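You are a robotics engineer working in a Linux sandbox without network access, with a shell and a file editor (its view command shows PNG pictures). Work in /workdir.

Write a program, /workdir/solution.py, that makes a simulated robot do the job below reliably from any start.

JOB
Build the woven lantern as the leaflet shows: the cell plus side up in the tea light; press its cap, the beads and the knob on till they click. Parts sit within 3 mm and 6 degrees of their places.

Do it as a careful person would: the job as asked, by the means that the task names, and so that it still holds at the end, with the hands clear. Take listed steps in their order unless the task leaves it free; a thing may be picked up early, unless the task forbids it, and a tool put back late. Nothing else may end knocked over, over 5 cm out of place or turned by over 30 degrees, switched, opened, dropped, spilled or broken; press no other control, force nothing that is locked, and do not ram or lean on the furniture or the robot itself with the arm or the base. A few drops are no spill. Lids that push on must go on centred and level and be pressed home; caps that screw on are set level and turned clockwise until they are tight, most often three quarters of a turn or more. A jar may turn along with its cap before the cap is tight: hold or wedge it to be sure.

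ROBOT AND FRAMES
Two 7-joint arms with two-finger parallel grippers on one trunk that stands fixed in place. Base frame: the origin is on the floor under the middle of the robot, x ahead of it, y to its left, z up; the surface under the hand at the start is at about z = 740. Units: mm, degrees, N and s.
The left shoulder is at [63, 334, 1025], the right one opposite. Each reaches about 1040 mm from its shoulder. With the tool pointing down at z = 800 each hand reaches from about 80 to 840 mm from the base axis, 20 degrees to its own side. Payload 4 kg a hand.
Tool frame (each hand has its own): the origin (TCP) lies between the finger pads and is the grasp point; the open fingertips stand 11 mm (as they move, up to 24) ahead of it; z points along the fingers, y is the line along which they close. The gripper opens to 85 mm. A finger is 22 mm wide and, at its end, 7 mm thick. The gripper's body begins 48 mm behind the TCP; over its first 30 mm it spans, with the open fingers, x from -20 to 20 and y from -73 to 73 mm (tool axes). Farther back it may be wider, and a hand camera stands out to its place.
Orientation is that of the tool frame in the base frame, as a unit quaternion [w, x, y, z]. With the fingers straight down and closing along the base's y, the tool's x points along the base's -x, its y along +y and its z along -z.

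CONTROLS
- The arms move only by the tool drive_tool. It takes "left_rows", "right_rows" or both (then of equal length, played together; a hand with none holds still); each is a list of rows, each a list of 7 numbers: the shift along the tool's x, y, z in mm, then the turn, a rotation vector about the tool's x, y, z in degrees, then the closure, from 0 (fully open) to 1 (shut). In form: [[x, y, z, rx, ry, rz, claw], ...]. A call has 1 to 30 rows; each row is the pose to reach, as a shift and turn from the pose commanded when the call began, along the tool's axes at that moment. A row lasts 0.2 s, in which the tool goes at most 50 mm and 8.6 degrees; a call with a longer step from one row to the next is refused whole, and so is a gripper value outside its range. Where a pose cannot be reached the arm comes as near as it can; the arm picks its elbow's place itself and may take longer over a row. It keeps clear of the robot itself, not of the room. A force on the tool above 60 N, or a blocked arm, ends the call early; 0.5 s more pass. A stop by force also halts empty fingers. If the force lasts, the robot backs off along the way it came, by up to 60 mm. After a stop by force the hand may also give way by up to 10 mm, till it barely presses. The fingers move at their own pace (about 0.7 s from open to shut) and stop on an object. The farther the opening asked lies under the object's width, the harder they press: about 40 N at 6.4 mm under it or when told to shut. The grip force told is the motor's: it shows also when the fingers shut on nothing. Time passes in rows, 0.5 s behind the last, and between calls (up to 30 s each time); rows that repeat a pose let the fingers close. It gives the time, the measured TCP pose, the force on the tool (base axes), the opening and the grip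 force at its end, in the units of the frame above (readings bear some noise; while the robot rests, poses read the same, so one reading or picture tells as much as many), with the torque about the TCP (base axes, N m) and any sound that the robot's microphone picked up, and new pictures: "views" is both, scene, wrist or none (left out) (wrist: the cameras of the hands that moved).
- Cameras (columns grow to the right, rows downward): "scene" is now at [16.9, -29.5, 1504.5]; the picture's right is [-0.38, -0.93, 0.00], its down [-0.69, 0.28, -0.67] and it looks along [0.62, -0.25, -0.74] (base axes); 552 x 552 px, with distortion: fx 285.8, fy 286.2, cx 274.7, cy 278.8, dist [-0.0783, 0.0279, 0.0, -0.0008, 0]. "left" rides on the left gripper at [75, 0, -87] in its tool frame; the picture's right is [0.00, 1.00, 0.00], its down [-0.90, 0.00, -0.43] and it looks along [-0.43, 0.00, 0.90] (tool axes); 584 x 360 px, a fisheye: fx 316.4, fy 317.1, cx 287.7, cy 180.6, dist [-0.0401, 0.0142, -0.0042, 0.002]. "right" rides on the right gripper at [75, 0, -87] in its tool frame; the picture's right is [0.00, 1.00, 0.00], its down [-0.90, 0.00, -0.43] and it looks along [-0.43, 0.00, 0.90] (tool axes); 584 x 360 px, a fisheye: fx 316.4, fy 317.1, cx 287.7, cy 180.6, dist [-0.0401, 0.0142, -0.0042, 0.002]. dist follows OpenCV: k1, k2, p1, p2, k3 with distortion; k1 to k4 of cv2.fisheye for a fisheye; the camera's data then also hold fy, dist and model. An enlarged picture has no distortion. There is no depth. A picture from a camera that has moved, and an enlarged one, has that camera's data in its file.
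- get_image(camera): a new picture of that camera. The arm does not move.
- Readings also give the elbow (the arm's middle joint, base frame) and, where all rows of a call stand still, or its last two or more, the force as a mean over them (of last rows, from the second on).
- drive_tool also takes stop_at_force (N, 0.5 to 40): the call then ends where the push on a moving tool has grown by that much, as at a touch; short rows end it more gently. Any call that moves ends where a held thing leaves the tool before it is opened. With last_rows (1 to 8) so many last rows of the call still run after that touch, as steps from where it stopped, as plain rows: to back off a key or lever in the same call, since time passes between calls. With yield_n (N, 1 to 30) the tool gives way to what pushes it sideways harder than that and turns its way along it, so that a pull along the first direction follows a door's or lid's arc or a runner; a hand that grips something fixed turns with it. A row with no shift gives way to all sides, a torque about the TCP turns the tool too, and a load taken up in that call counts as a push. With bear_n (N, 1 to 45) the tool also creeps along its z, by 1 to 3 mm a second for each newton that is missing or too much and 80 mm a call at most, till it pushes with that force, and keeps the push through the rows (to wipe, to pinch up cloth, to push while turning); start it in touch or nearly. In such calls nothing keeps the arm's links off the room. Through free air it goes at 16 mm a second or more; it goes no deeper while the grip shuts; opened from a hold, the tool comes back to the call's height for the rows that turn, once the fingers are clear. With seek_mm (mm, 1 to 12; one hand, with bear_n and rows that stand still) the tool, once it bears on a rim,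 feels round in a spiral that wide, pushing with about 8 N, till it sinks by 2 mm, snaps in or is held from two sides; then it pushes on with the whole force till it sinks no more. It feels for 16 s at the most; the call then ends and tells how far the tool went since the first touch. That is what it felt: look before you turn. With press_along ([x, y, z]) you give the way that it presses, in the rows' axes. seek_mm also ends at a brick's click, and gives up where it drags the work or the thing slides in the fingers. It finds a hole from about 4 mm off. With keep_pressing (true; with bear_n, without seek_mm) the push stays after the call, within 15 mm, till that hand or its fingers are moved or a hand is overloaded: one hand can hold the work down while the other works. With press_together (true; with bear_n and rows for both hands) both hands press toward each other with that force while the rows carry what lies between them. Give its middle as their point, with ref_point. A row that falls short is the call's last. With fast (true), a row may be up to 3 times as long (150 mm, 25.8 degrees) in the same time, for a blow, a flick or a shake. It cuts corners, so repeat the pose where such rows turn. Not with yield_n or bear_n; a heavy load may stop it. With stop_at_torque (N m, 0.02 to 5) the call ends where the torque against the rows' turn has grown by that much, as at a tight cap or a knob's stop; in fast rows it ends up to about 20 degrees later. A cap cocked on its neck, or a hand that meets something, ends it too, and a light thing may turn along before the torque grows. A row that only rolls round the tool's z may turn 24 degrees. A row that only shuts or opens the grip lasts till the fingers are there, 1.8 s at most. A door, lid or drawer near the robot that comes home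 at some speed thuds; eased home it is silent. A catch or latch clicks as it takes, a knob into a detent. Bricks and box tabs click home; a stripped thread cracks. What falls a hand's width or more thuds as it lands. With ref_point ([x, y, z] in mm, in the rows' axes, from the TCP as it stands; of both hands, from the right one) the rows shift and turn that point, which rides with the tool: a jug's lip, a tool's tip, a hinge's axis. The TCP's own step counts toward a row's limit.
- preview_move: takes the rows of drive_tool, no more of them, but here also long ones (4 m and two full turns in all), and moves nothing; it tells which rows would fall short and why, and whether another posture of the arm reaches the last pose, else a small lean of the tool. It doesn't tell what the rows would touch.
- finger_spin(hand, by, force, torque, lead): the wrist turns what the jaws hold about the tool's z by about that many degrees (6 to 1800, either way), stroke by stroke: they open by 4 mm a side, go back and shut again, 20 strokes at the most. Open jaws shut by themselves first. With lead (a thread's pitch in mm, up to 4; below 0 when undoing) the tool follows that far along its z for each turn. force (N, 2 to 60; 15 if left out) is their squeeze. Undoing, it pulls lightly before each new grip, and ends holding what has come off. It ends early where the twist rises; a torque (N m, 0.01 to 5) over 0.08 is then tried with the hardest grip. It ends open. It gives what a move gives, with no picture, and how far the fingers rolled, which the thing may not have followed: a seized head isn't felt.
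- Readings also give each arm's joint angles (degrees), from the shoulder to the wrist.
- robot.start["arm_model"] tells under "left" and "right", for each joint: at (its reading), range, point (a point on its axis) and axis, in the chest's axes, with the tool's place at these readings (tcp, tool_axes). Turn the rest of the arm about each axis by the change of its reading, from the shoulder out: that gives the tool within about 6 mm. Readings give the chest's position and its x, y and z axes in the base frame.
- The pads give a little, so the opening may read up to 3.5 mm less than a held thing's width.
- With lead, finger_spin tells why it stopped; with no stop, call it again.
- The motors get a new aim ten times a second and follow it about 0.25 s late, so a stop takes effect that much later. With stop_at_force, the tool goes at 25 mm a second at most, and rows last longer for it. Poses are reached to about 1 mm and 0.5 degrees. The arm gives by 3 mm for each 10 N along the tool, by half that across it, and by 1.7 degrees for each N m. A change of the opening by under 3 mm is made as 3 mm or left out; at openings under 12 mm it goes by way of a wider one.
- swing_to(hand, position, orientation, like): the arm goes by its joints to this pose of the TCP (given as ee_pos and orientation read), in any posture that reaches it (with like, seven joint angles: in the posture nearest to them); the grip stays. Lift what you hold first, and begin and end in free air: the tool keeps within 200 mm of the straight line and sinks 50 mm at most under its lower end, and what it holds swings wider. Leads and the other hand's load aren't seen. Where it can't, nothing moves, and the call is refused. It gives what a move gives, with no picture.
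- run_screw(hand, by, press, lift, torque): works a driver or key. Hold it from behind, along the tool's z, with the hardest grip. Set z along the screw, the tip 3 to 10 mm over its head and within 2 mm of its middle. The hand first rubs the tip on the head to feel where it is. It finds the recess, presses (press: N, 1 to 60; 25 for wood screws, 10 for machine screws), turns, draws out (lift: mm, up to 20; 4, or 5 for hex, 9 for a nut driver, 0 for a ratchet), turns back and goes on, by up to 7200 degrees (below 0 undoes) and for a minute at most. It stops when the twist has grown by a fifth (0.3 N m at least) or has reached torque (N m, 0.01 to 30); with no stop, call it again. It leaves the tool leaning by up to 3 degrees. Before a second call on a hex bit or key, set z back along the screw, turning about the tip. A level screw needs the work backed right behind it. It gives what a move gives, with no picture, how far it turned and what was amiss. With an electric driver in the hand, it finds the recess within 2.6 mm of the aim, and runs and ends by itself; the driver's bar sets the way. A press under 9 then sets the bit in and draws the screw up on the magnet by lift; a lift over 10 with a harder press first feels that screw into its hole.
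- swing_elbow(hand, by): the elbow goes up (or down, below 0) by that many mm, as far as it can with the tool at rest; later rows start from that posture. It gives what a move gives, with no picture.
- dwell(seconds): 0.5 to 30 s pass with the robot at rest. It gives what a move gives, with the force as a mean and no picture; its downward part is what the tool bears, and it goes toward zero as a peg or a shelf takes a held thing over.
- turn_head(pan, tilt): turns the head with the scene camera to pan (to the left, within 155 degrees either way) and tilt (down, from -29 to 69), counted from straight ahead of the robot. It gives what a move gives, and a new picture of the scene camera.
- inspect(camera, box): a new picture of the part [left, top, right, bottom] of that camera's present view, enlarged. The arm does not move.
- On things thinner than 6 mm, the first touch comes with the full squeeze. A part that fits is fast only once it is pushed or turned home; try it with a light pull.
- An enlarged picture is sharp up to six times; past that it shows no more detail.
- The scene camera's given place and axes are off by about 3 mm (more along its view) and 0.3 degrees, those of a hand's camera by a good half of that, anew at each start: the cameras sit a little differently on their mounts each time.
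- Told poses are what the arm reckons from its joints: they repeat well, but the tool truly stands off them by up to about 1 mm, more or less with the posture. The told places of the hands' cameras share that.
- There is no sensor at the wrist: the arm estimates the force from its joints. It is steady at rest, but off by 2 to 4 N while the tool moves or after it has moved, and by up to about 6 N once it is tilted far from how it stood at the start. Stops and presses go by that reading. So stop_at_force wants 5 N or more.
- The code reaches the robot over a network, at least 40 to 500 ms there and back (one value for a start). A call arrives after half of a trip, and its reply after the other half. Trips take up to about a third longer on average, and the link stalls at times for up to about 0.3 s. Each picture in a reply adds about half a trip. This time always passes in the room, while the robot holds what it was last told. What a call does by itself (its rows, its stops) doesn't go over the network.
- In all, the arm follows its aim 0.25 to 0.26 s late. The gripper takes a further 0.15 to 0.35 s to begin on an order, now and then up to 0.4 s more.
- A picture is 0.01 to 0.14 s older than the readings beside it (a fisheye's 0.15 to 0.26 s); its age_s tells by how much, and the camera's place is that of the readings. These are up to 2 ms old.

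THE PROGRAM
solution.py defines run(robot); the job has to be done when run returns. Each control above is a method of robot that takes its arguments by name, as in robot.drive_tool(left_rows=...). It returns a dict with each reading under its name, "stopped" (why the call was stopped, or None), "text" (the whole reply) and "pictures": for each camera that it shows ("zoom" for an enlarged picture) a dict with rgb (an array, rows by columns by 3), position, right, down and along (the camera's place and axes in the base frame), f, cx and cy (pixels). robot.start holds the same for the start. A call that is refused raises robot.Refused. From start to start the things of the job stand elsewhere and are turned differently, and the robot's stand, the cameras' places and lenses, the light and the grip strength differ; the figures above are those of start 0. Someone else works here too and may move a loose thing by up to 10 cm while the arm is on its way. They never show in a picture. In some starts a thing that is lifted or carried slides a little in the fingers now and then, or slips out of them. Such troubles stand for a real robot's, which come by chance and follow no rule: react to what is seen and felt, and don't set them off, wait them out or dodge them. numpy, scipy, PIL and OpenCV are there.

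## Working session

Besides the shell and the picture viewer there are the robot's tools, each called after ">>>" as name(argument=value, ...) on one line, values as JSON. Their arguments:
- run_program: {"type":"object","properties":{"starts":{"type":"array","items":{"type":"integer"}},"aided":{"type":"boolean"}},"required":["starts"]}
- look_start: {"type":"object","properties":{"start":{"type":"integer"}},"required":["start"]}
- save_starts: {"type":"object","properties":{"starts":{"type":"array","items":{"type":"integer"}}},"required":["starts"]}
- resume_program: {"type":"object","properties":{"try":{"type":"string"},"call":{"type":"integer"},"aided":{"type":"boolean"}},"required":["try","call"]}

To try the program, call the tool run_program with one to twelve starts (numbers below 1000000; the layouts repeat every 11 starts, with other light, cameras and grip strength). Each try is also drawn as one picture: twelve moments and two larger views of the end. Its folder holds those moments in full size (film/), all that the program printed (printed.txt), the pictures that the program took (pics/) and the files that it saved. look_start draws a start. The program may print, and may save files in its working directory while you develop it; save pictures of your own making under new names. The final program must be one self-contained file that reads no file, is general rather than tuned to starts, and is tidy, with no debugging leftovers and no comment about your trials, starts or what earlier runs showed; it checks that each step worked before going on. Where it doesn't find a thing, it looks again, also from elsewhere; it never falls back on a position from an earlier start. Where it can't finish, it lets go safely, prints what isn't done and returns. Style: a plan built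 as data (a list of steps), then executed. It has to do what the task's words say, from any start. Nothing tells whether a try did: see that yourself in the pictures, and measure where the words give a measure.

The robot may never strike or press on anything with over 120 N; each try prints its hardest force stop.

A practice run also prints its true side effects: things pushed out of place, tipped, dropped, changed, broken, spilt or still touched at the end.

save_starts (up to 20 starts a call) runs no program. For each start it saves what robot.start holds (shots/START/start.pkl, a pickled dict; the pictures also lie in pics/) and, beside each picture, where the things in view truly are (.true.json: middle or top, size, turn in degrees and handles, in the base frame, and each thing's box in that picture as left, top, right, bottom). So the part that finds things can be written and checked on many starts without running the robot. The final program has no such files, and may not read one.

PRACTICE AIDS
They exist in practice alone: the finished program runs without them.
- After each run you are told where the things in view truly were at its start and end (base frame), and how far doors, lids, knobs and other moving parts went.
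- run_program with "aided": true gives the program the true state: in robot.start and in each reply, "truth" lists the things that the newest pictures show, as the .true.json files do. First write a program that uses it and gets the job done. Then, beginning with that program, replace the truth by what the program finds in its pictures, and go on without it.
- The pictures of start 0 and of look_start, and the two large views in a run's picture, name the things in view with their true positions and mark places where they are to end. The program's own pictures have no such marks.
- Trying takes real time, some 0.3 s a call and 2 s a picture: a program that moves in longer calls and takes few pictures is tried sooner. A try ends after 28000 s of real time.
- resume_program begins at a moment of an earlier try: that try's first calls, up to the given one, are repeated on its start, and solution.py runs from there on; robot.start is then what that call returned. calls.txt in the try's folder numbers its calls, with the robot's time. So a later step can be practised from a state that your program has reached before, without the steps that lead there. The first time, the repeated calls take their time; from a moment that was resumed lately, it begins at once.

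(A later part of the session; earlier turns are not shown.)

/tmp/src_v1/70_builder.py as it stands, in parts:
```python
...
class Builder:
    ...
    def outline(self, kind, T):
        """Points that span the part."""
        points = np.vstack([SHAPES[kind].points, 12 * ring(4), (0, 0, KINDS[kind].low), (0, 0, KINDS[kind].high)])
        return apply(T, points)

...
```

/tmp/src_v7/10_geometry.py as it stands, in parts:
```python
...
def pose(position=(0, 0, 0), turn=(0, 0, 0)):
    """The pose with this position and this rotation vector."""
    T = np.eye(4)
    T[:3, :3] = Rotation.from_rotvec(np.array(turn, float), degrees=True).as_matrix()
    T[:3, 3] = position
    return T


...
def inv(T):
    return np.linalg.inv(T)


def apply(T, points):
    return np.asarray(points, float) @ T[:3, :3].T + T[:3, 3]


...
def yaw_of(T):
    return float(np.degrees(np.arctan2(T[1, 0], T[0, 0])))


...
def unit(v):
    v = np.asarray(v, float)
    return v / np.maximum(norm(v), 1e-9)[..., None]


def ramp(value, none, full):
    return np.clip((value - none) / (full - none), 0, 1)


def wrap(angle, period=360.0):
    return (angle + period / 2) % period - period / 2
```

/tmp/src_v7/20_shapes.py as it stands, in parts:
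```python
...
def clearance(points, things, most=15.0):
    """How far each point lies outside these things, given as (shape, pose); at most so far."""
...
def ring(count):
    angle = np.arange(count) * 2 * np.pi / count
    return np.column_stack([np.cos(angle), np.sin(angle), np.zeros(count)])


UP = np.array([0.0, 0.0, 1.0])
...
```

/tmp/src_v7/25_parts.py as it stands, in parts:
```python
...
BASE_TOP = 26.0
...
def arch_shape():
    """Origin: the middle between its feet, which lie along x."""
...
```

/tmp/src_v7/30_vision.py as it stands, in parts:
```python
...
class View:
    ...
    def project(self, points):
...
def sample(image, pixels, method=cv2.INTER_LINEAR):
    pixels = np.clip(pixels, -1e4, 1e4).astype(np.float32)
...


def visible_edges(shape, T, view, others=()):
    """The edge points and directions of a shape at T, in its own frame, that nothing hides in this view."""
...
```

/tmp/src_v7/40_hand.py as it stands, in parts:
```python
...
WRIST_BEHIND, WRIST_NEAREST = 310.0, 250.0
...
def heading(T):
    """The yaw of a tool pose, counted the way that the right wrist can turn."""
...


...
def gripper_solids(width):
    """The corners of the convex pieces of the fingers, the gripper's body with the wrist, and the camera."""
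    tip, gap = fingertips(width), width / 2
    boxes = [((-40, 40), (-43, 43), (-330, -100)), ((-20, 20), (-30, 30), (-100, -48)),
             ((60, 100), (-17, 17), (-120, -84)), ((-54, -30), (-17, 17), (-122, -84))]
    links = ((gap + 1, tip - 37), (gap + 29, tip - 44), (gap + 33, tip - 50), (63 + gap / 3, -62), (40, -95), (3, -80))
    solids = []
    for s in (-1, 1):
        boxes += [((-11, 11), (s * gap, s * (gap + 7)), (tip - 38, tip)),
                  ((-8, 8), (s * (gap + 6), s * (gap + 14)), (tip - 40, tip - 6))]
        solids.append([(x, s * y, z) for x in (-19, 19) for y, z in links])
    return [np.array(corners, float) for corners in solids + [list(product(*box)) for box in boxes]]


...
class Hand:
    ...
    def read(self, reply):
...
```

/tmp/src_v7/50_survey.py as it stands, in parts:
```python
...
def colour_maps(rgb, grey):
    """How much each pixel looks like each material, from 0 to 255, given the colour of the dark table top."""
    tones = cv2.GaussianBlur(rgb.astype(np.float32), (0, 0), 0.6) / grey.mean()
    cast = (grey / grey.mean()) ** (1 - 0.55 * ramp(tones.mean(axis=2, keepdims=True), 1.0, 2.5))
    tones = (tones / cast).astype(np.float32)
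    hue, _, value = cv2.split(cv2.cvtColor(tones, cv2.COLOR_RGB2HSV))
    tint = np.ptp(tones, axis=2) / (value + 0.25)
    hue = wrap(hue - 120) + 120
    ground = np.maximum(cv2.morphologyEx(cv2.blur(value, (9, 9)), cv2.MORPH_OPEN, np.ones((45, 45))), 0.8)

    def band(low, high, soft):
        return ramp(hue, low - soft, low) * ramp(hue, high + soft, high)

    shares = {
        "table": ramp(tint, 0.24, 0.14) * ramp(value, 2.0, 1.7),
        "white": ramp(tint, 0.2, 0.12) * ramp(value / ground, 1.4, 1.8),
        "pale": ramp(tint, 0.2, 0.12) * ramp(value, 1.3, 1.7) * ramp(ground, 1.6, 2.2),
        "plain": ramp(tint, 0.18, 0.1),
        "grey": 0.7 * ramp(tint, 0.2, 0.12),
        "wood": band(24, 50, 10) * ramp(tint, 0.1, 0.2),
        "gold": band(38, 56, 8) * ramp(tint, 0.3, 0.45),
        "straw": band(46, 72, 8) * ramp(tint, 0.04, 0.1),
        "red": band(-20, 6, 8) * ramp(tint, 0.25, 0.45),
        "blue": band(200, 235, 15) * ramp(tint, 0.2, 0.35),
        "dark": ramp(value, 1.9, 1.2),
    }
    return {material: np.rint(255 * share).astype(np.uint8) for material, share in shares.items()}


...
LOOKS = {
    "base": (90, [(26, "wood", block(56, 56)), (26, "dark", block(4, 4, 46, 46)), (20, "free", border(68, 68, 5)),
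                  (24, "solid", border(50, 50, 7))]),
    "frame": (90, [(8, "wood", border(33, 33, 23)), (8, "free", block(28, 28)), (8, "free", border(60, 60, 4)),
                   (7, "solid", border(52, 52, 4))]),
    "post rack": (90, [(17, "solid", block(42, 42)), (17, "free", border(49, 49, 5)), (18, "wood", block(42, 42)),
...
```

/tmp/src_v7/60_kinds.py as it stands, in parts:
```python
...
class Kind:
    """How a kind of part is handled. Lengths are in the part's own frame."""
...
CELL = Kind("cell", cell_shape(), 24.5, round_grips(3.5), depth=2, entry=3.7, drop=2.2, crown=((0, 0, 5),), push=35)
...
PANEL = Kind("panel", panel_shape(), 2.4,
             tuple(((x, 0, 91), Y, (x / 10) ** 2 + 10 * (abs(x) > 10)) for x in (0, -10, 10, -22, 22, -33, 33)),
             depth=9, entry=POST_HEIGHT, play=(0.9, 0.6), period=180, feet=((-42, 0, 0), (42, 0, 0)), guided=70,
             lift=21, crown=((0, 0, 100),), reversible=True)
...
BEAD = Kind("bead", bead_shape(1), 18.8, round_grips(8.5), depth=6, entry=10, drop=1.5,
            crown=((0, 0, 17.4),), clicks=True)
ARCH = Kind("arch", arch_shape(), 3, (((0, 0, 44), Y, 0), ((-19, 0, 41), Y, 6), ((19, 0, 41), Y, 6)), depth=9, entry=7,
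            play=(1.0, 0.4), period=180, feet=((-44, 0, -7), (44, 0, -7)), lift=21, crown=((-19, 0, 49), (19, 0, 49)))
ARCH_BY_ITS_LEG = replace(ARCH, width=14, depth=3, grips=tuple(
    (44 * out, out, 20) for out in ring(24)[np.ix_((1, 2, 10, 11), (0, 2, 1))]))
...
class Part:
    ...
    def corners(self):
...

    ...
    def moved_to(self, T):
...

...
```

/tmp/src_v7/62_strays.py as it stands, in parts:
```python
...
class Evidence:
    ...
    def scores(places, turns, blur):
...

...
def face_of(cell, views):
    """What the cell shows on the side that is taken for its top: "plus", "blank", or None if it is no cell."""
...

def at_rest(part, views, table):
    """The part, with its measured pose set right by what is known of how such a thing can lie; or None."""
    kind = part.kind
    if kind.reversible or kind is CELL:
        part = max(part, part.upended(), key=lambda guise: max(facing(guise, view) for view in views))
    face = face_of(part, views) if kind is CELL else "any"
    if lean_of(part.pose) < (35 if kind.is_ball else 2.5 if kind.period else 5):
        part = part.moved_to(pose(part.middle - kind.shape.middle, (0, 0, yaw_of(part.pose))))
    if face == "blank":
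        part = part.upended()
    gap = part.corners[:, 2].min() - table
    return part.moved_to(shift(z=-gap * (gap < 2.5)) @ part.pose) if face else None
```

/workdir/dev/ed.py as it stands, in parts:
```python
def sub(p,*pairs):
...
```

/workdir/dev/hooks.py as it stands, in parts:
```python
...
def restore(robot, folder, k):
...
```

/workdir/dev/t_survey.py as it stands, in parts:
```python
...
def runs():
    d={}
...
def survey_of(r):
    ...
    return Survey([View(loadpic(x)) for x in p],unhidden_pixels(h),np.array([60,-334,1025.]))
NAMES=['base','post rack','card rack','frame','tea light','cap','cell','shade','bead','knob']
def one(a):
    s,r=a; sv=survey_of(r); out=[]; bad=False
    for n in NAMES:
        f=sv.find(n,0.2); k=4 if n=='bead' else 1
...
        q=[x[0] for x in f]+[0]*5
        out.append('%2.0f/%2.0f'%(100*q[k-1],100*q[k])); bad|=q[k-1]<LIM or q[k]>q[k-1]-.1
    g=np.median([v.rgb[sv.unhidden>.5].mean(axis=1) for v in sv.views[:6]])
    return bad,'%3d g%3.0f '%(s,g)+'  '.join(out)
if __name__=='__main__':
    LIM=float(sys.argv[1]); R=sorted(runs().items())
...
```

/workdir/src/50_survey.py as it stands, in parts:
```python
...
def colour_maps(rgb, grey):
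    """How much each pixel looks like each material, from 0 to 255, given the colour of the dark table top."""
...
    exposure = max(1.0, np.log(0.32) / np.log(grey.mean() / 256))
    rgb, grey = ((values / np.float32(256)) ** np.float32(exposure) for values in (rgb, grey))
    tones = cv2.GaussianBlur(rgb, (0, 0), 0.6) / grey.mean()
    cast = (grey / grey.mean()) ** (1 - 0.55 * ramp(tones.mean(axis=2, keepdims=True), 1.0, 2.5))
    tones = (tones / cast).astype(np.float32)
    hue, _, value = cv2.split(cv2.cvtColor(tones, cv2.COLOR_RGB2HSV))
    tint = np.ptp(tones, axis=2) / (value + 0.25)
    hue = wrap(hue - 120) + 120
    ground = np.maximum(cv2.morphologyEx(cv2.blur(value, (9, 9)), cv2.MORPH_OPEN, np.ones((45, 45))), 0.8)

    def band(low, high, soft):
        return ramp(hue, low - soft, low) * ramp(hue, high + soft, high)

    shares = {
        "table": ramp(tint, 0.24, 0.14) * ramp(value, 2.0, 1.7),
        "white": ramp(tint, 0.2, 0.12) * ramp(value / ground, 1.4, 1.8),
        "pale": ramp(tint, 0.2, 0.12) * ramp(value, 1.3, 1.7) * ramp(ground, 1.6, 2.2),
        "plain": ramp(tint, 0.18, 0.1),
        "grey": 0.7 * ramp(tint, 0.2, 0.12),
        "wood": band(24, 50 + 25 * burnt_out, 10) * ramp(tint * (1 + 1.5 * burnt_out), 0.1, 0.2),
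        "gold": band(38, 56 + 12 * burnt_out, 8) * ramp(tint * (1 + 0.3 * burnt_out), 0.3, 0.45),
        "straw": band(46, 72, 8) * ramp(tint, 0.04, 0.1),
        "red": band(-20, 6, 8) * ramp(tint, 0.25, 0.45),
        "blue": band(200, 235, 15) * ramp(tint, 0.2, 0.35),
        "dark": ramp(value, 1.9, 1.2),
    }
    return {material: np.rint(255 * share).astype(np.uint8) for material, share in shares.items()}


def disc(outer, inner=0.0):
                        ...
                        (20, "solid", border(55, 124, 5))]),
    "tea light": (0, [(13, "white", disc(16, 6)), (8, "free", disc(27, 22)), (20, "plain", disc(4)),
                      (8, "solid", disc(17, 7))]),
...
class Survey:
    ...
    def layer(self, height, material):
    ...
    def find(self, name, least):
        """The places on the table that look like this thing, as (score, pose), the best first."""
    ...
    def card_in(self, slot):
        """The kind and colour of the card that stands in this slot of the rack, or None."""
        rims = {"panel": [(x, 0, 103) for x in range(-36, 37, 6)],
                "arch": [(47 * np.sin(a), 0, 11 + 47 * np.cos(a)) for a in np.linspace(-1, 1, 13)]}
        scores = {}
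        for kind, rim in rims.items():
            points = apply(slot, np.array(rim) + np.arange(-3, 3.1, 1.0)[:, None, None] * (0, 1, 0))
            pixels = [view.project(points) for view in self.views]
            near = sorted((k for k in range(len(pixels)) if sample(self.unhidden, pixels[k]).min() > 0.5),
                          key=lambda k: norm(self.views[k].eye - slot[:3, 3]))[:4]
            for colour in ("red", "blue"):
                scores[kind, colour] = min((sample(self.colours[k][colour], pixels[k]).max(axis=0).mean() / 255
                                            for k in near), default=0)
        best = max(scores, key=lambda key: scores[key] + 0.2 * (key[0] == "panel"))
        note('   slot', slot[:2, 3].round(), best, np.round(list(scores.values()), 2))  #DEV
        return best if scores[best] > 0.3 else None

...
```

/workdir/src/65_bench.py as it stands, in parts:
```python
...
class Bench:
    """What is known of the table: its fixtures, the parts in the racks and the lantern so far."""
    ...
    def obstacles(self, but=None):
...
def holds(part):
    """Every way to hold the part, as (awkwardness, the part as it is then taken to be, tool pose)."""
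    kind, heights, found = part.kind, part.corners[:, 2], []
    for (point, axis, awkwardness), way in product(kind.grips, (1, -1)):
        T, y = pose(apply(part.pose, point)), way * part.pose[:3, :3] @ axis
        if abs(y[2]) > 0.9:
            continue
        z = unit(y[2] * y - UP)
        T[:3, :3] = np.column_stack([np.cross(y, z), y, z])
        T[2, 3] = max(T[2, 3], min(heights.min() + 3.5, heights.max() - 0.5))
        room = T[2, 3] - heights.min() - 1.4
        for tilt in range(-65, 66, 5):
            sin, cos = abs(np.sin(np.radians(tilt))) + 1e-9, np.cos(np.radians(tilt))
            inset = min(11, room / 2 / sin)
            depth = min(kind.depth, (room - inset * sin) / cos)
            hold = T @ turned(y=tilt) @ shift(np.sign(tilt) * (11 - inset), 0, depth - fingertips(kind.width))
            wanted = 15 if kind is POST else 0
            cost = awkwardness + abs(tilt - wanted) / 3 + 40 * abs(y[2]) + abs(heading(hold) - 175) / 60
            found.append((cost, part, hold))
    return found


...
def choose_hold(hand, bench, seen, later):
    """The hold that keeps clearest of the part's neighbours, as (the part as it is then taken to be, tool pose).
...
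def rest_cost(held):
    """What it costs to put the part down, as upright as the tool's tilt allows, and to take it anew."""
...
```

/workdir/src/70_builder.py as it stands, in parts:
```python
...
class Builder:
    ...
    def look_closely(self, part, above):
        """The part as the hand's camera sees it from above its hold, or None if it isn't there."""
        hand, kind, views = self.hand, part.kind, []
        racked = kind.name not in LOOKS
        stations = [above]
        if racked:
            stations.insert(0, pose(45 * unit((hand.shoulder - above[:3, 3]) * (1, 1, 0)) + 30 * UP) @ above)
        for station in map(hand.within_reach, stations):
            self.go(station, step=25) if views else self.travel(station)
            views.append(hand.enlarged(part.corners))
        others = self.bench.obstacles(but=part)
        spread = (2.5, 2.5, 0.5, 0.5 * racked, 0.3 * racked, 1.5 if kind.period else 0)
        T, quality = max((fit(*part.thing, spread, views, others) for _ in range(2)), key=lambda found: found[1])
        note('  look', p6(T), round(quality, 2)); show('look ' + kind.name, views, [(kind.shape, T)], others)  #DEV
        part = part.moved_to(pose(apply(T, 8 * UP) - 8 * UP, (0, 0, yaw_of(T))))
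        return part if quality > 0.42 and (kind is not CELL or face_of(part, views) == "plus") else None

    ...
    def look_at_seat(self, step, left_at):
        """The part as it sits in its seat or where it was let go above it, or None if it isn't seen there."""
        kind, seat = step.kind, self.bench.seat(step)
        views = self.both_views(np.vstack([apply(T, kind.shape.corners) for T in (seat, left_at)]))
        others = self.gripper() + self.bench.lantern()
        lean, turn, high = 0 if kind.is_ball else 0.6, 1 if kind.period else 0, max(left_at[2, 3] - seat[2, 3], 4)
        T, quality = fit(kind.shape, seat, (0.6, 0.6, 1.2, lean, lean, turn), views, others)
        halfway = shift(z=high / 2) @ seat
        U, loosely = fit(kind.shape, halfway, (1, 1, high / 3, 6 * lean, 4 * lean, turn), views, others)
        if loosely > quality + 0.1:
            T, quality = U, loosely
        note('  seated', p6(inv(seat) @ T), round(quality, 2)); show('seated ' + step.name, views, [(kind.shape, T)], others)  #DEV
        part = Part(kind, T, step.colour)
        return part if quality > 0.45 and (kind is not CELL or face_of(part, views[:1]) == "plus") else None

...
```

View /tmp/m.png

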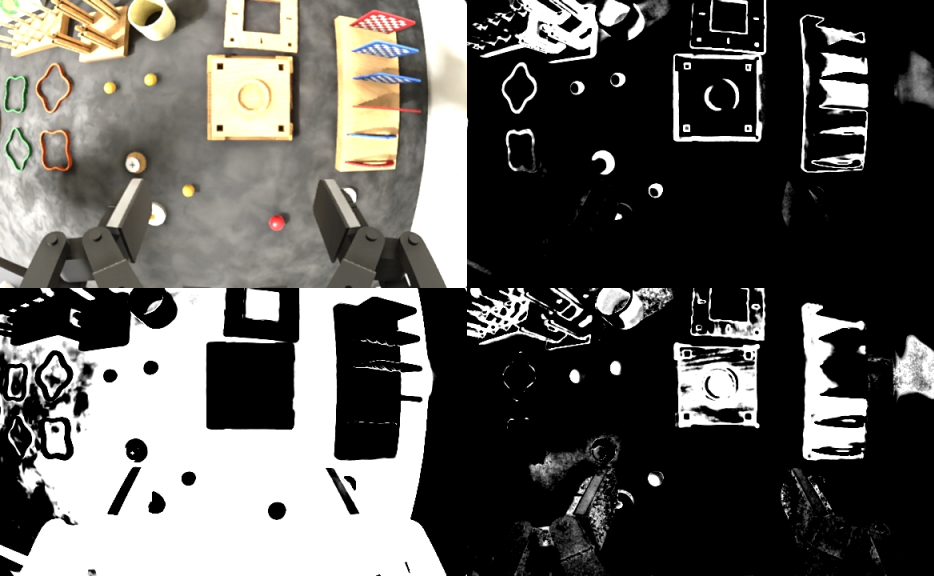

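```bash
cd /workdir && python3 - <<'E'
exec(open('dev/ed.py').read())
sub('src/50_survey.py',
'''    exposure = max(1.0,''','''    burnt_out = ramp(cv2.GaussianBlur(rgb[..., 0].astype(np.float32), (0, 0), 0.6), 238, 250)
    exposure = max(1.0,''',
'''band(24, 50, 10) * ramp(tint, 0.1, 0.2),''','''band(24, 50 + 25 * burnt_out, 10) * ramp(tint * (1 + 1.5 * burnt_out), 0.1, 0.2),''',
'''band(38, 56, 8) * ramp(tint, 0.3, 0.45),''','''band(38, 56 + 12 * burnt_out, 8) * ramp(tint * (1 + 0.3 * burnt_out), 0.3, 0.45),''')
sub('dev/t_survey.py','''        f=sv.find(n,0.2); k=4 if n=='bead' else 1
''','''        f=sv.find(n,0.2); k=4 if n=='bead' else 1
        if n=='base': b=Bench(sv,pose(f[0][1][:3,3]+BASE_TOP*UP,(0,0,wrap(yaw_of(f[0][1]),90)))); out.append(''.join(p.colour[:1]+p.kind.name[0] for p in b.stock[4:]))
        elif 'rack' in n: f=[x for x in f if clearance(x[1][None,:3,3],b.fixtures[:3+(n[0]=='c')],40.)[0]>35]
        else: f=[x for x in f if clearance(apply(x[1],[(0,0,5)]),b.obstacles())[0]>3]
''')
E
grep -n "def ramp" -A4 src/10_geometry.py; python3 dev/t_survey.py 0.8
```

```text
82:def ramp(value, none, full):
83-    return np.clip((value - none) / (full - none), 0, 1)
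84-
85-
86-def wrap(angle, period=360.0):
40       base   post   card   frame  tea l  cap    cell   shade  bead   knob 
  0 g 93 rpbpbprpbara  89/74  96/79  83/66  97/63  95/88  97/59  85/58  92/ 0  94/59  95/47
  2 g 89 rpbpbprpbara  90/74  95/77  84/66  98/63  90/84  98/59  86/58  89/ 0  94/69  92/48
  5 g 87 rpbpbprpbara  90/74  95/79  82/65  95/62  93/83  98/58  87/59  92/66  94/74  95/49
 14 g 93 rpbprpbara  84/73  95/76  83/66  96/63  96/79  97/61  78/58  89/ 0  93/63  99/46
 15 g 99 rpbpbprpbara  86/74  92/78  84/66  97/67  97/90  95/61  80/60  84/65  95/70  97/46
 26 g 99 rpbpbprpbara  89/74  93/78  85/66  97/66  94/91  95/59  85/63  83/ 0  95/ 0  95/47
 30 g 91 rpbpbprpbara  90/75  91/80  84/67  98/62  97/88  95/57  90/61  94/69  91/64  95/45
 33 g 89 rpbpbprpbara  90/74  96/78  84/66  98/64  90/87  96/59  86/58  89/ 0  93/63  96/45
 34 g 86 rpbpbprpbara  87/74  91/83  82/65  94/63  99/88  96/56  91/60  95/68  93/68  88/61
 35 g 81 rpbpbprpbara  91/74  96/78  84/66  98/63  85/79  97/59  86/56  87/ 0  93/69  93/49
 37 g 91 rpbpbprpbara  91/74  94/77  85/66  97/67  91/90  91/58  88/61  86/62  93/60  96/46
 48 g 93 rpbpbprpbara  91/74  93/79  84/66  95/67  92/88  96/57  88/59  86/ 0  92/61  96/46
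 52 g 96 rpbpbprpbara  89/74  91/82  84/68  96/62  96/87  97/56  91/61  96/67  92/ 0  96/45
 55 g 92 rpbpbprpbara  91/74  96/76  84/67  98/63  95/86  97/58  85/57  89/ 0  94/61  95/47
 57 g 83 rpbarabara  88/73  96/77  84/67  99/63  85/85  94/59  82/57  84/ 0  95/70  97/43
 59 g 91 rpbpbprpbara  88/74  92/78  84/66  95/67  90/88  95/60  85/63  85/62  91/62  95/46
 61 g 87 rpbpbprpbara  91/73  95/78  85/68  96/63  94/85  97/58  87/59  91/ 0  92/63  96/47
 62 g151 rpbpbprpbara  82/69  93/76  86/68  88/62  100/86  96/67  91/68  74/ 0  95/68  90/49
```

```bash
cd /workdir && for f in runs/03[2-8]_*/log.txt; do grep " slot " $f | head -6 | python3 -c "
import sys,re
r=[]
for l in sys.stdin:
    v=[float(x) for x in re.findall(r'\[([^\]]*)\]\s*$',l)[0].split()]; k=re.search(r\"'(\w)\w*', '(\w)\",l); r.append((k[2]+k[1],v[(k[1]=='a')*2+(k[2]=='b')]))
if r and (min(x[1] for x in r)<.7 or ''.join(x[0] for x in r)!='rpbpbprpbara'): print('$f',r)"; done; grep " slot " runs/038_start57/log.txt; cat > /tmp/t1.py <<'E'
exec(open('/workdir/dev/t_survey.py').read().split("if __name__")[0])
R=runs(); ims=[]
def shares(sv,name,T):
    x,y=np.meshgrid(sv.xs,sv.ys,indexing='ij'); p=apply(inv(T),np.stack([x,y,0*x],-1).reshape(-1,3)).reshape(*x.shape,3)
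    return [round(float(sv.layer(h,m)[o(p[...,0],p[...,1])].mean()),2) for h,m,o in LOOKS[name][1]]
for s in (57,37,26,59):
    sv=survey_of(R[s])
    for q,T in sv.find('tea light',.2)[:3]: print(s,round(q,2),T[:2,3],shares(sv,'tea light',T),shares(sv,'cap',T))
E
python3 /tmp/t1.py
```

```text
runs/032_start14/log.txt [('rp', 0.98), ('bp', 0.85), ('bp', 0.77), ('rp', 0.69), ('ba', 0.86), ('ra', 0.85)]
runs/032_start15/log.txt [('rp', 0.97), ('bp', 0.99), ('bp', 1.0), ('rp', 0.54), ('ba', 0.81), ('ra', 0.73)]
runs/033_start26/log.txt [('rp', 0.99), ('bp', 1.0), ('bp', 1.0), ('rp', 0.69), ('ba', 0.94), ('ra', 0.82)]
runs/033_start29/log.txt [('rp', 1.0), ('bp', 1.0), ('bp', 0.99), ('rp', 0.58), ('ba', 0.84), ('ra', 0.81)]
runs/033_start33/log.txt [('rp', 0.98), ('bp', 0.93), ('bp', 0.96), ('rp', 0.62), ('ba', 0.98), ('ra', 0.96)]
runs/036_start0/log.txt [('rp', 0.99), ('bp', 0.91), ('bp', 0.86), ('rp', 0.63), ('ba', 0.87), ('ra', 0.85)]
runs/036_start5/log.txt [('rp', 0.99), ('bp', 0.79), ('bp', 0.69), ('rp', 0.63), ('ba', 0.87), ('ra', 0.87)]
runs/036_start7/log.txt [('rp', 0.98), ('bp', 0.98), ('bp', 0.91), ('rp', 0.69), ('ba', 0.83), ('ra', 0.79)]
  37   59    slot [ 758. -627.] ('panel', 'red') [1.   0.   0.31 0.  ]
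  37   59    slot [ 712. -627.] ('panel', 'blue') [0.   0.97 0.   0.22]
  37   59    slot [ 666. -627.] ('panel', 'blue') [0.   0.91 0.   0.71]
  37   59    slot [ 620. -627.] ('panel', 'red') [0.82 0.   0.81 0.  ]
  37   59    slot [ 574. -627.] ('arch', 'blue') [0.   0.35 0.   0.97]
  37   59    slot [ 528. -627.] ('arch', 'red') [0.   0.   0.99 0.  ]
57 0.85 [ 488. -154.] [0.99, 1.0, 1.0, 0.54] [0.98, 1.0, 0.0]
57 0.85 [ 650. -214.] [0.87, 0.9, 0.79, 0.88] [0.88, 0.9, 0.17]
57 0.81 [862.  44.] [0.81, 0.74, 1.0, 0.89] [0.78, 0.74, 0.0]
37 0.91 [ 418. -406.] [0.92, 0.93, 0.9, 0.95] [0.92, 0.93, 0.16]
37 0.9 [ 578. -250.] [0.98, 1.0, 1.0, 0.68] [0.97, 1.0, 0.0]
37 0.83 [858.  48.] [0.96, 0.86, 1.0, 0.79] [0.93, 0.86, 0.0]
26 0.94 [ 580. -256.] [0.99, 1.0, 1.0, 0.82] [0.98, 1.0, 0.0]
26 0.91 [ 418. -412.] [0.94, 0.9, 0.89, 0.97] [0.94, 0.9, 0.24]
26 0.84 [860.  42.] [0.94, 0.69, 1.0, 0.89] [0.89, 0.69, 0.0]
59 0.9 [ 420. -410.] [0.95, 0.95, 0.78, 0.98] [0.96, 0.95, 0.34]
59 0.88 [ 580. -254.] [0.99, 1.0, 1.0, 0.63] [0.99, 1.0, 0.0]
59 0.82 [860.  44.] [0.86, 0.78, 1.0, 0.83] [0.82, 0.78, 0.0]
```

```bash
cd /workdir && python3 - <<'E'
exec(open('dev/ed.py').read())
sub('src/50_survey.py',
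'''        "plain": ramp(tint, 0.18, 0.1),
''','''        "plain": ramp(tint, 0.18, 0.1),
        "all plain": ramp(cv2.dilate(tint, np.ones((7, 7))), 0.2, 0.12),
''',
'''(20, "plain", disc(4)),''','''(18, "all plain", disc(7)),''',
'''np.arange(-3, 3.1, 1.0)[:, None, None]''','''np.arange(-8, 9)[:, None, None]''',
('''                scores[kind, colour] = min(''','''        best = max(scores'''),
'''                bands = [cv2.dilate(sample(self.colours[k][colour], pixels[k]), np.ones((5, 1))) for k in near]
                scores[kind, colour] = np.mean(bands, axis=2).min(axis=0).max() / 255 if near else 0
''')
sub('dev/t_survey.py',"out.append(''.join(p.colour[:1]+p.kind.name[0] for p in b.stock[4:]))","out.append(''.join(p.colour[:1]+p.kind.name[0] for p in b.stock[4:])); bad|=out[0]!='rpbpbprpbara'","q[k]>q[k-1]-.1","q[k]>q[k-1]-(.06 if n=='post rack' else .1)")
E
python3 dev/t_survey.py 0.8
```

```text
40       base   post   card   frame  tea l  cap    cell   shade  bead   knob 
 14 g 93 rpbpbprpbara  84/73  95/76  83/66  96/63  96/68  97/61  78/58  89/ 0  93/63  99/46
 35 g 81 rpbpbprpbara  91/74  96/78  84/66  98/63  79/72  97/59  86/56  87/ 0  93/69  93/49
 48 g 93 rpbpbprpbara  91/74  93/79  84/66  95/67  88/80  96/57  88/59  86/ 0  92/61  96/46
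 62 g151 rpbpbprpbara  82/69  93/76  86/68  88/62  100/78  96/67  91/68  74/ 0  95/68  90/49
```

```bash
cd /workdir && for d in runs/0*_start*; do if ! grep -qs DROP $d/log.txt; then grep -hs -E "slipped|missed|stuck|not seen|doesn't" $d/printed.txt | sed "s|^|${d#runs/} |"; fi; done | cut -c1-90 | uniq -c | tail -50; ls -d runs/02[0-7]_* | cut -c6-8 | uniq -c | tr '\n' ' '
```

```text
      1 010_start0 Stopped: the arch is not seen in the fingers
      3 016_start2 cell: the cell doesn't go into its seat
      1 016_start5 cell: the cell doesn't go into its seat
      1 016_start5 cell: the cell has slipped out of the fingers
      1 018_start1 far panel: the panel has slipped out of the fingers
      1 018_start4 frame: the frame has slipped out of the fingers
      1 018_start6 near panel: the panel doesn't go into its seat
      1 018_start6 near panel: the panel is not seen in the fingers
      1 018_start7 blue arch: the arch doesn't go into its seat
      1 018_start8 far right post: the post doesn't go into its seat
      1 020_start24 shade: the shade has slipped out of the fingers
      1 020_start24 near panel: the panel doesn't sit right
      1 020_start6 shade: the shade has slipped out of the fingers
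      1 024_start24 near panel: the panel doesn't sit right
      1 025_start24 near panel: the panel doesn't sit right
      1 031_start8 cell: the cell has slipped out of the fingers
      7 031_start8 cell: the fingers have missed the cell
      1 033_start29 knob: the fingers have missed the knob
      1 033_start30 red arch: the arch doesn't go into its seat
      1 033_start31 near right post: the post has slipped out of the fingers
      1 035_start38 red arch: the arch is not seen in its seat
      1 035_start50 frame: the frame has slipped out of the fingers
      1 037_start51 bead on the far left post: the bead has slipped out of the fingers
      1 037_start52 knob: the fingers have missed the knob
      1 038_start58 near right post: the post has slipped out of the fingers
      8 020       1 021       1 022       1 023       1 024       1 025       1 026       1 027 
```

```bash
cd /workdir && python3 - <<'E'
exec(open('dev/ed.py').read())
sub('src/40_hand.py',
'''    solids = []
''','''    solids = [[68 * unit(way) - WRIST_BEHIND * UP for way in product((-1, 0, 1), repeat=3) if any(way)]]
''')
sub('src/60_kinds.py',
'''             tuple(((x, 0, 91), Y, (x / 10) ** 2 + 10 * (abs(x) > 10)) for x in (0, -10, 10, -22, 22, -33, 33)),
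''','''             tuple(((x, 0, z), Y, (x / 10) ** 2 + 10 * (abs(x) > 10) + 2 * (z - 81))
                   for z in (81, 91) for x in (0, -10, 10, -22, 22, -33, 33)),
''',
'''ARCH = Kind("arch", arch_shape(), 3, (((0, 0, 44), Y, 0), ((-19, 0, 41), Y, 6), ((19, 0, 41), Y, 6)), depth=9, entry=7,''',
'''ARCH = Kind("arch", arch_shape(), 3, (((0, 0, 44), Y, 0), ((-19, 0, 41), Y, 6), ((19, 0, 41), Y, 6)), depth=15, entry=7,''')
sub('src/65_bench.py',
'''    kind, heights, found = part.kind, part.corners[:, 2], []
    for (point, axis, awkwardness), way in product(kind.grips, (1, -1)):
''','''    kind, grips, heights, found = part.kind, part.kind.grips, part.corners[:, 2], []
    if kind.is_ball and not part.stands:
        grips += tuple((kind.shape.middle, level @ part.pose[:3, :3], 5) for level in ring(24)[:12])
    for (point, axis, awkwardness), way in product(grips, (1, -1)):
''')
sub('src/62_strays.py',
'''def at_rest(part''','''def looks_right(part, views, others):
    """Whether a cell shows its plus, and a card its colour all along its outline."""
    if not part.colour:
        return part.kind is not CELL or face_of(part, views[:1]) == "plus"
    shares = []
    for view in views:
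        coloured = cv2.dilate(colour_maps(view.rgb, np.full(3, 70))[part.colour], np.ones((9, 9)))
        pixels = view.project(apply(part.pose, visible_edges(*part.thing, view, others)[0])).astype(int)
        shares += list(coloured[pixels[:, 1], pixels[:, 0]] / 255)
    note('  colour', np.mean(shares).round(2))  #DEV
    return np.mean(shares) > 0.5


def at_rest(part''')
sub('src/70_builder.py',
'''(kind is not CELL or face_of(part, views) == "plus") else None''','''looks_right(part, views, others) else None''',
'''(kind is not CELL or face_of(part, views[:1]) == "plus") else None''','''looks_right(part, views, others) else None''')
E
grep -n "^def unit" -A4 src/10_geometry.py; sed -n 1,14p dev/off.py; cat > dev/t_ball.py <<'E'
exec(open('/workdir/dev/core.py').read()); exec(open('/workdir/dev/hooks.py').read())
note=lambda *a:None
b=restore(None,'/workdir/runs/038_start51',16); bench=b.bench; rng=np.random.default_rng(0)
spots=[(805,-114),(626,-492),(626,-342),(551,-417),(701,-417),(626,-556),(626,-698),(745,-223),(690,-167),(801,-167),(835,-300),(835,-450),(600,-786),(400,-786),(790,-627),(500,-627),(260,-400),(260,-150),(880,-650)]
for x,y in spots:
    out=[]
    for k in range(2):
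        T=pose((x,y,bench.table+9.4),90*ring(4)[k])@pose(-BEAD.shape.middle); t=time.time()
        p,h=choose_hold(b.hand,bench,Part(BEAD,T),rest_cost)
        out.append(('-' if p is None else 'yaw %.0f tilt %.0f rest %.0f'%(heading(h),np.degrees(np.arcsin(h[2,0])),rest_cost(p.moved_to(inv(h)@p.pose))-80))+' %.0fs'%(time.time()-t))
    print((x,y),out,flush=True)
E
python3 dev/t_ball.py
```

```text
77:def unit(v):
78-    v = np.asarray(v, float)
79-    return v / np.maximum(norm(v), 1e-9)[..., None]
80-
81-
import json,numpy as np,cv2
from PIL import Image
def load(path):
    path=path.replace('.png','')
    d=json.load(open(path+'.json'))
    for k in('position','right','down','along'): d[k]=np.array(d[k])
    d['rgb']=np.array(Image.open(path+'.png').convert('RGB'))
    return d
from lib0 import proj
def ray(pic,u,v):
    return pic['along']+pic['right']*(u-pic['cx'])/pic['f']+pic['down']*(v-pic['cy'])/pic['f']
def onplane(pic,u,v,ax,val):
    r=ray(pic,u,v);return pic['position']+r*(val-pic['position'][ax])/r[ax]
def tri(obs):
(805, -114) ['yaw 225 tilt 25 rest 63 2s', 'yaw 225 tilt 20 rest 83 1s']
(626, -492) ['- 5s', '- 5s']
(626, -342) ['- 5s', '- 5s']
(551, -417) ['- 5s', '- 5s']
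(701, -417) ['- 5s', '- 4s']
(626, -556) ['yaw 90 tilt 0 rest 50 4s', 'yaw 90 tilt 0 rest 90 4s']
(626, -698) ['- 3s', '- 3s']
(745, -223) ['yaw 90 tilt 0 rest 50 2s', 'yaw 90 tilt 0 rest 90 2s']
(690, -167) ['yaw 180 tilt 0 rest 90 3s', 'yaw 180 tilt 0 rest 50 3s']
(801, -167) ['- 1s', '- 1s']
(835, -300) ['yaw 180 tilt 15 rest 90 1s', 'yaw 180 tilt 15 rest 65 1s']
(835, -450) ['yaw 165 tilt 15 rest 94 0s', 'yaw 180 tilt 15 rest 65 0s']
(600, -786) ['- 3s', '- 3s']
(400, -786) ['- 3s', '- 3s']
(790, -627) ['yaw 180 tilt 15 rest 90 1s', 'yaw 180 tilt 15 rest 65 1s']
(500, -627) ['- 4s', '- 4s']
(260, -400) ['yaw 135 tilt -50 rest 55 1s', 'yaw 180 tilt -35 rest 18 1s']
(260, -150) ['yaw 105 tilt -50 rest 27 1s', 'yaw 180 tilt -30 rest 20 1s']
(880, -650) ['- 0s', '- 1s']
```

```bash
cd /workdir && python3 - <<'E'
exec(open('dev/ed.py').read())
sub('src/65_bench.py',
'''        for tilt in range(-65, 66, 5):
''','''        for tilt, aside in product(range(-65, 66, 5), (0, 6) if kind.is_ball else (0,)):
''',
'''            inset = min(11, room / 2 / sin)
''','''            inset = 11 + aside if aside else min(11, room / 2 / sin)
''',
'''            found.append((cost, part, hold))
''','''            if not aside or (tilt and depth > 1.5):
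                found.append((cost + 4 * aside, part, hold))
''')
E
python3 dev/t_ball.py
```

```text
(805, -114) ['yaw 225 tilt 25 rest 63 2s', 'yaw 225 tilt 20 rest 83 1s']
(626, -492) ['yaw 90 tilt -20 rest 30 7s', 'yaw 90 tilt -20 rest 90 7s']
(626, -342) ['yaw 270 tilt -20 rest 80 8s', 'yaw 270 tilt -20 rest 90 7s']
(551, -417) ['- 8s', '- 7s']
(701, -417) ['- 7s', '- 7s']
(626, -556) ['yaw 90 tilt 5 rest 55 6s', 'yaw 90 tilt 5 rest 90 6s']
(626, -698) ['- 5s', '- 5s']
(745, -223) ['yaw 90 tilt 0 rest 50 3s', 'yaw 90 tilt 0 rest 90 3s']
(690, -167) ['yaw 180 tilt 5 rest 90 5s', 'yaw 180 tilt 5 rest 55 4s']
(801, -167) ['- 2s', '- 2s']
(835, -300) ['yaw 180 tilt 15 rest 90 1s', 'yaw 180 tilt 15 rest 65 1s']
(835, -450) ['yaw 165 tilt 15 rest 94 1s', 'yaw 180 tilt 15 rest 65 0s']
(600, -786) ['yaw 270 tilt -20 rest 80 4s', 'yaw 270 tilt -20 rest 90 4s']
(400, -786) ['yaw 270 tilt -20 rest 80 5s', 'yaw 270 tilt -20 rest 90 5s']
(790, -627) ['yaw 180 tilt 15 rest 90 1s', 'yaw 180 tilt 15 rest 65 1s']
(500, -627) ['yaw 180 tilt 5 rest 90 6s', 'yaw 180 tilt 5 rest 55 6s']
(260, -400) ['yaw 135 tilt -50 rest 55 2s', 'yaw 180 tilt -35 rest 18 2s']
(260, -150) ['yaw 105 tilt -50 rest 27 1s', 'yaw 180 tilt -30 rest 20 1s']
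(880, -650) ['- 1s', '- 1s']
```

```bash
cd /workdir && python3 - <<'E'
exec(open('dev/ed.py').read())
sub('src/60_kinds.py',
('ARCH = Kind("arch"','ARCH_BY_ITS_LEG'),
'''ARCH = Kind("arch", arch_shape(), 3, (((0, 0, 44), Y, 0), ((-19, 0, 41), Y, 6), ((19, 0, 41), Y, 6)), depth=15,
            entry=7, play=(1.0, 0.4), period=180, feet=((-44, 0, -7), (44, 0, -7)), lift=21,
            crown=((-19, 0, 49), (19, 0, 49)))
''')
E
dev/build.sh dev/hooks.py && python3 dev/undef.py
```

```text
Traceback (most recent call last):
  File "/workdir/dev/undef.py", line 2, in <module>
    src=open(sys.argv[1]).read()
             ~~~~~~~~^^^
IndexError: list index out of range
```

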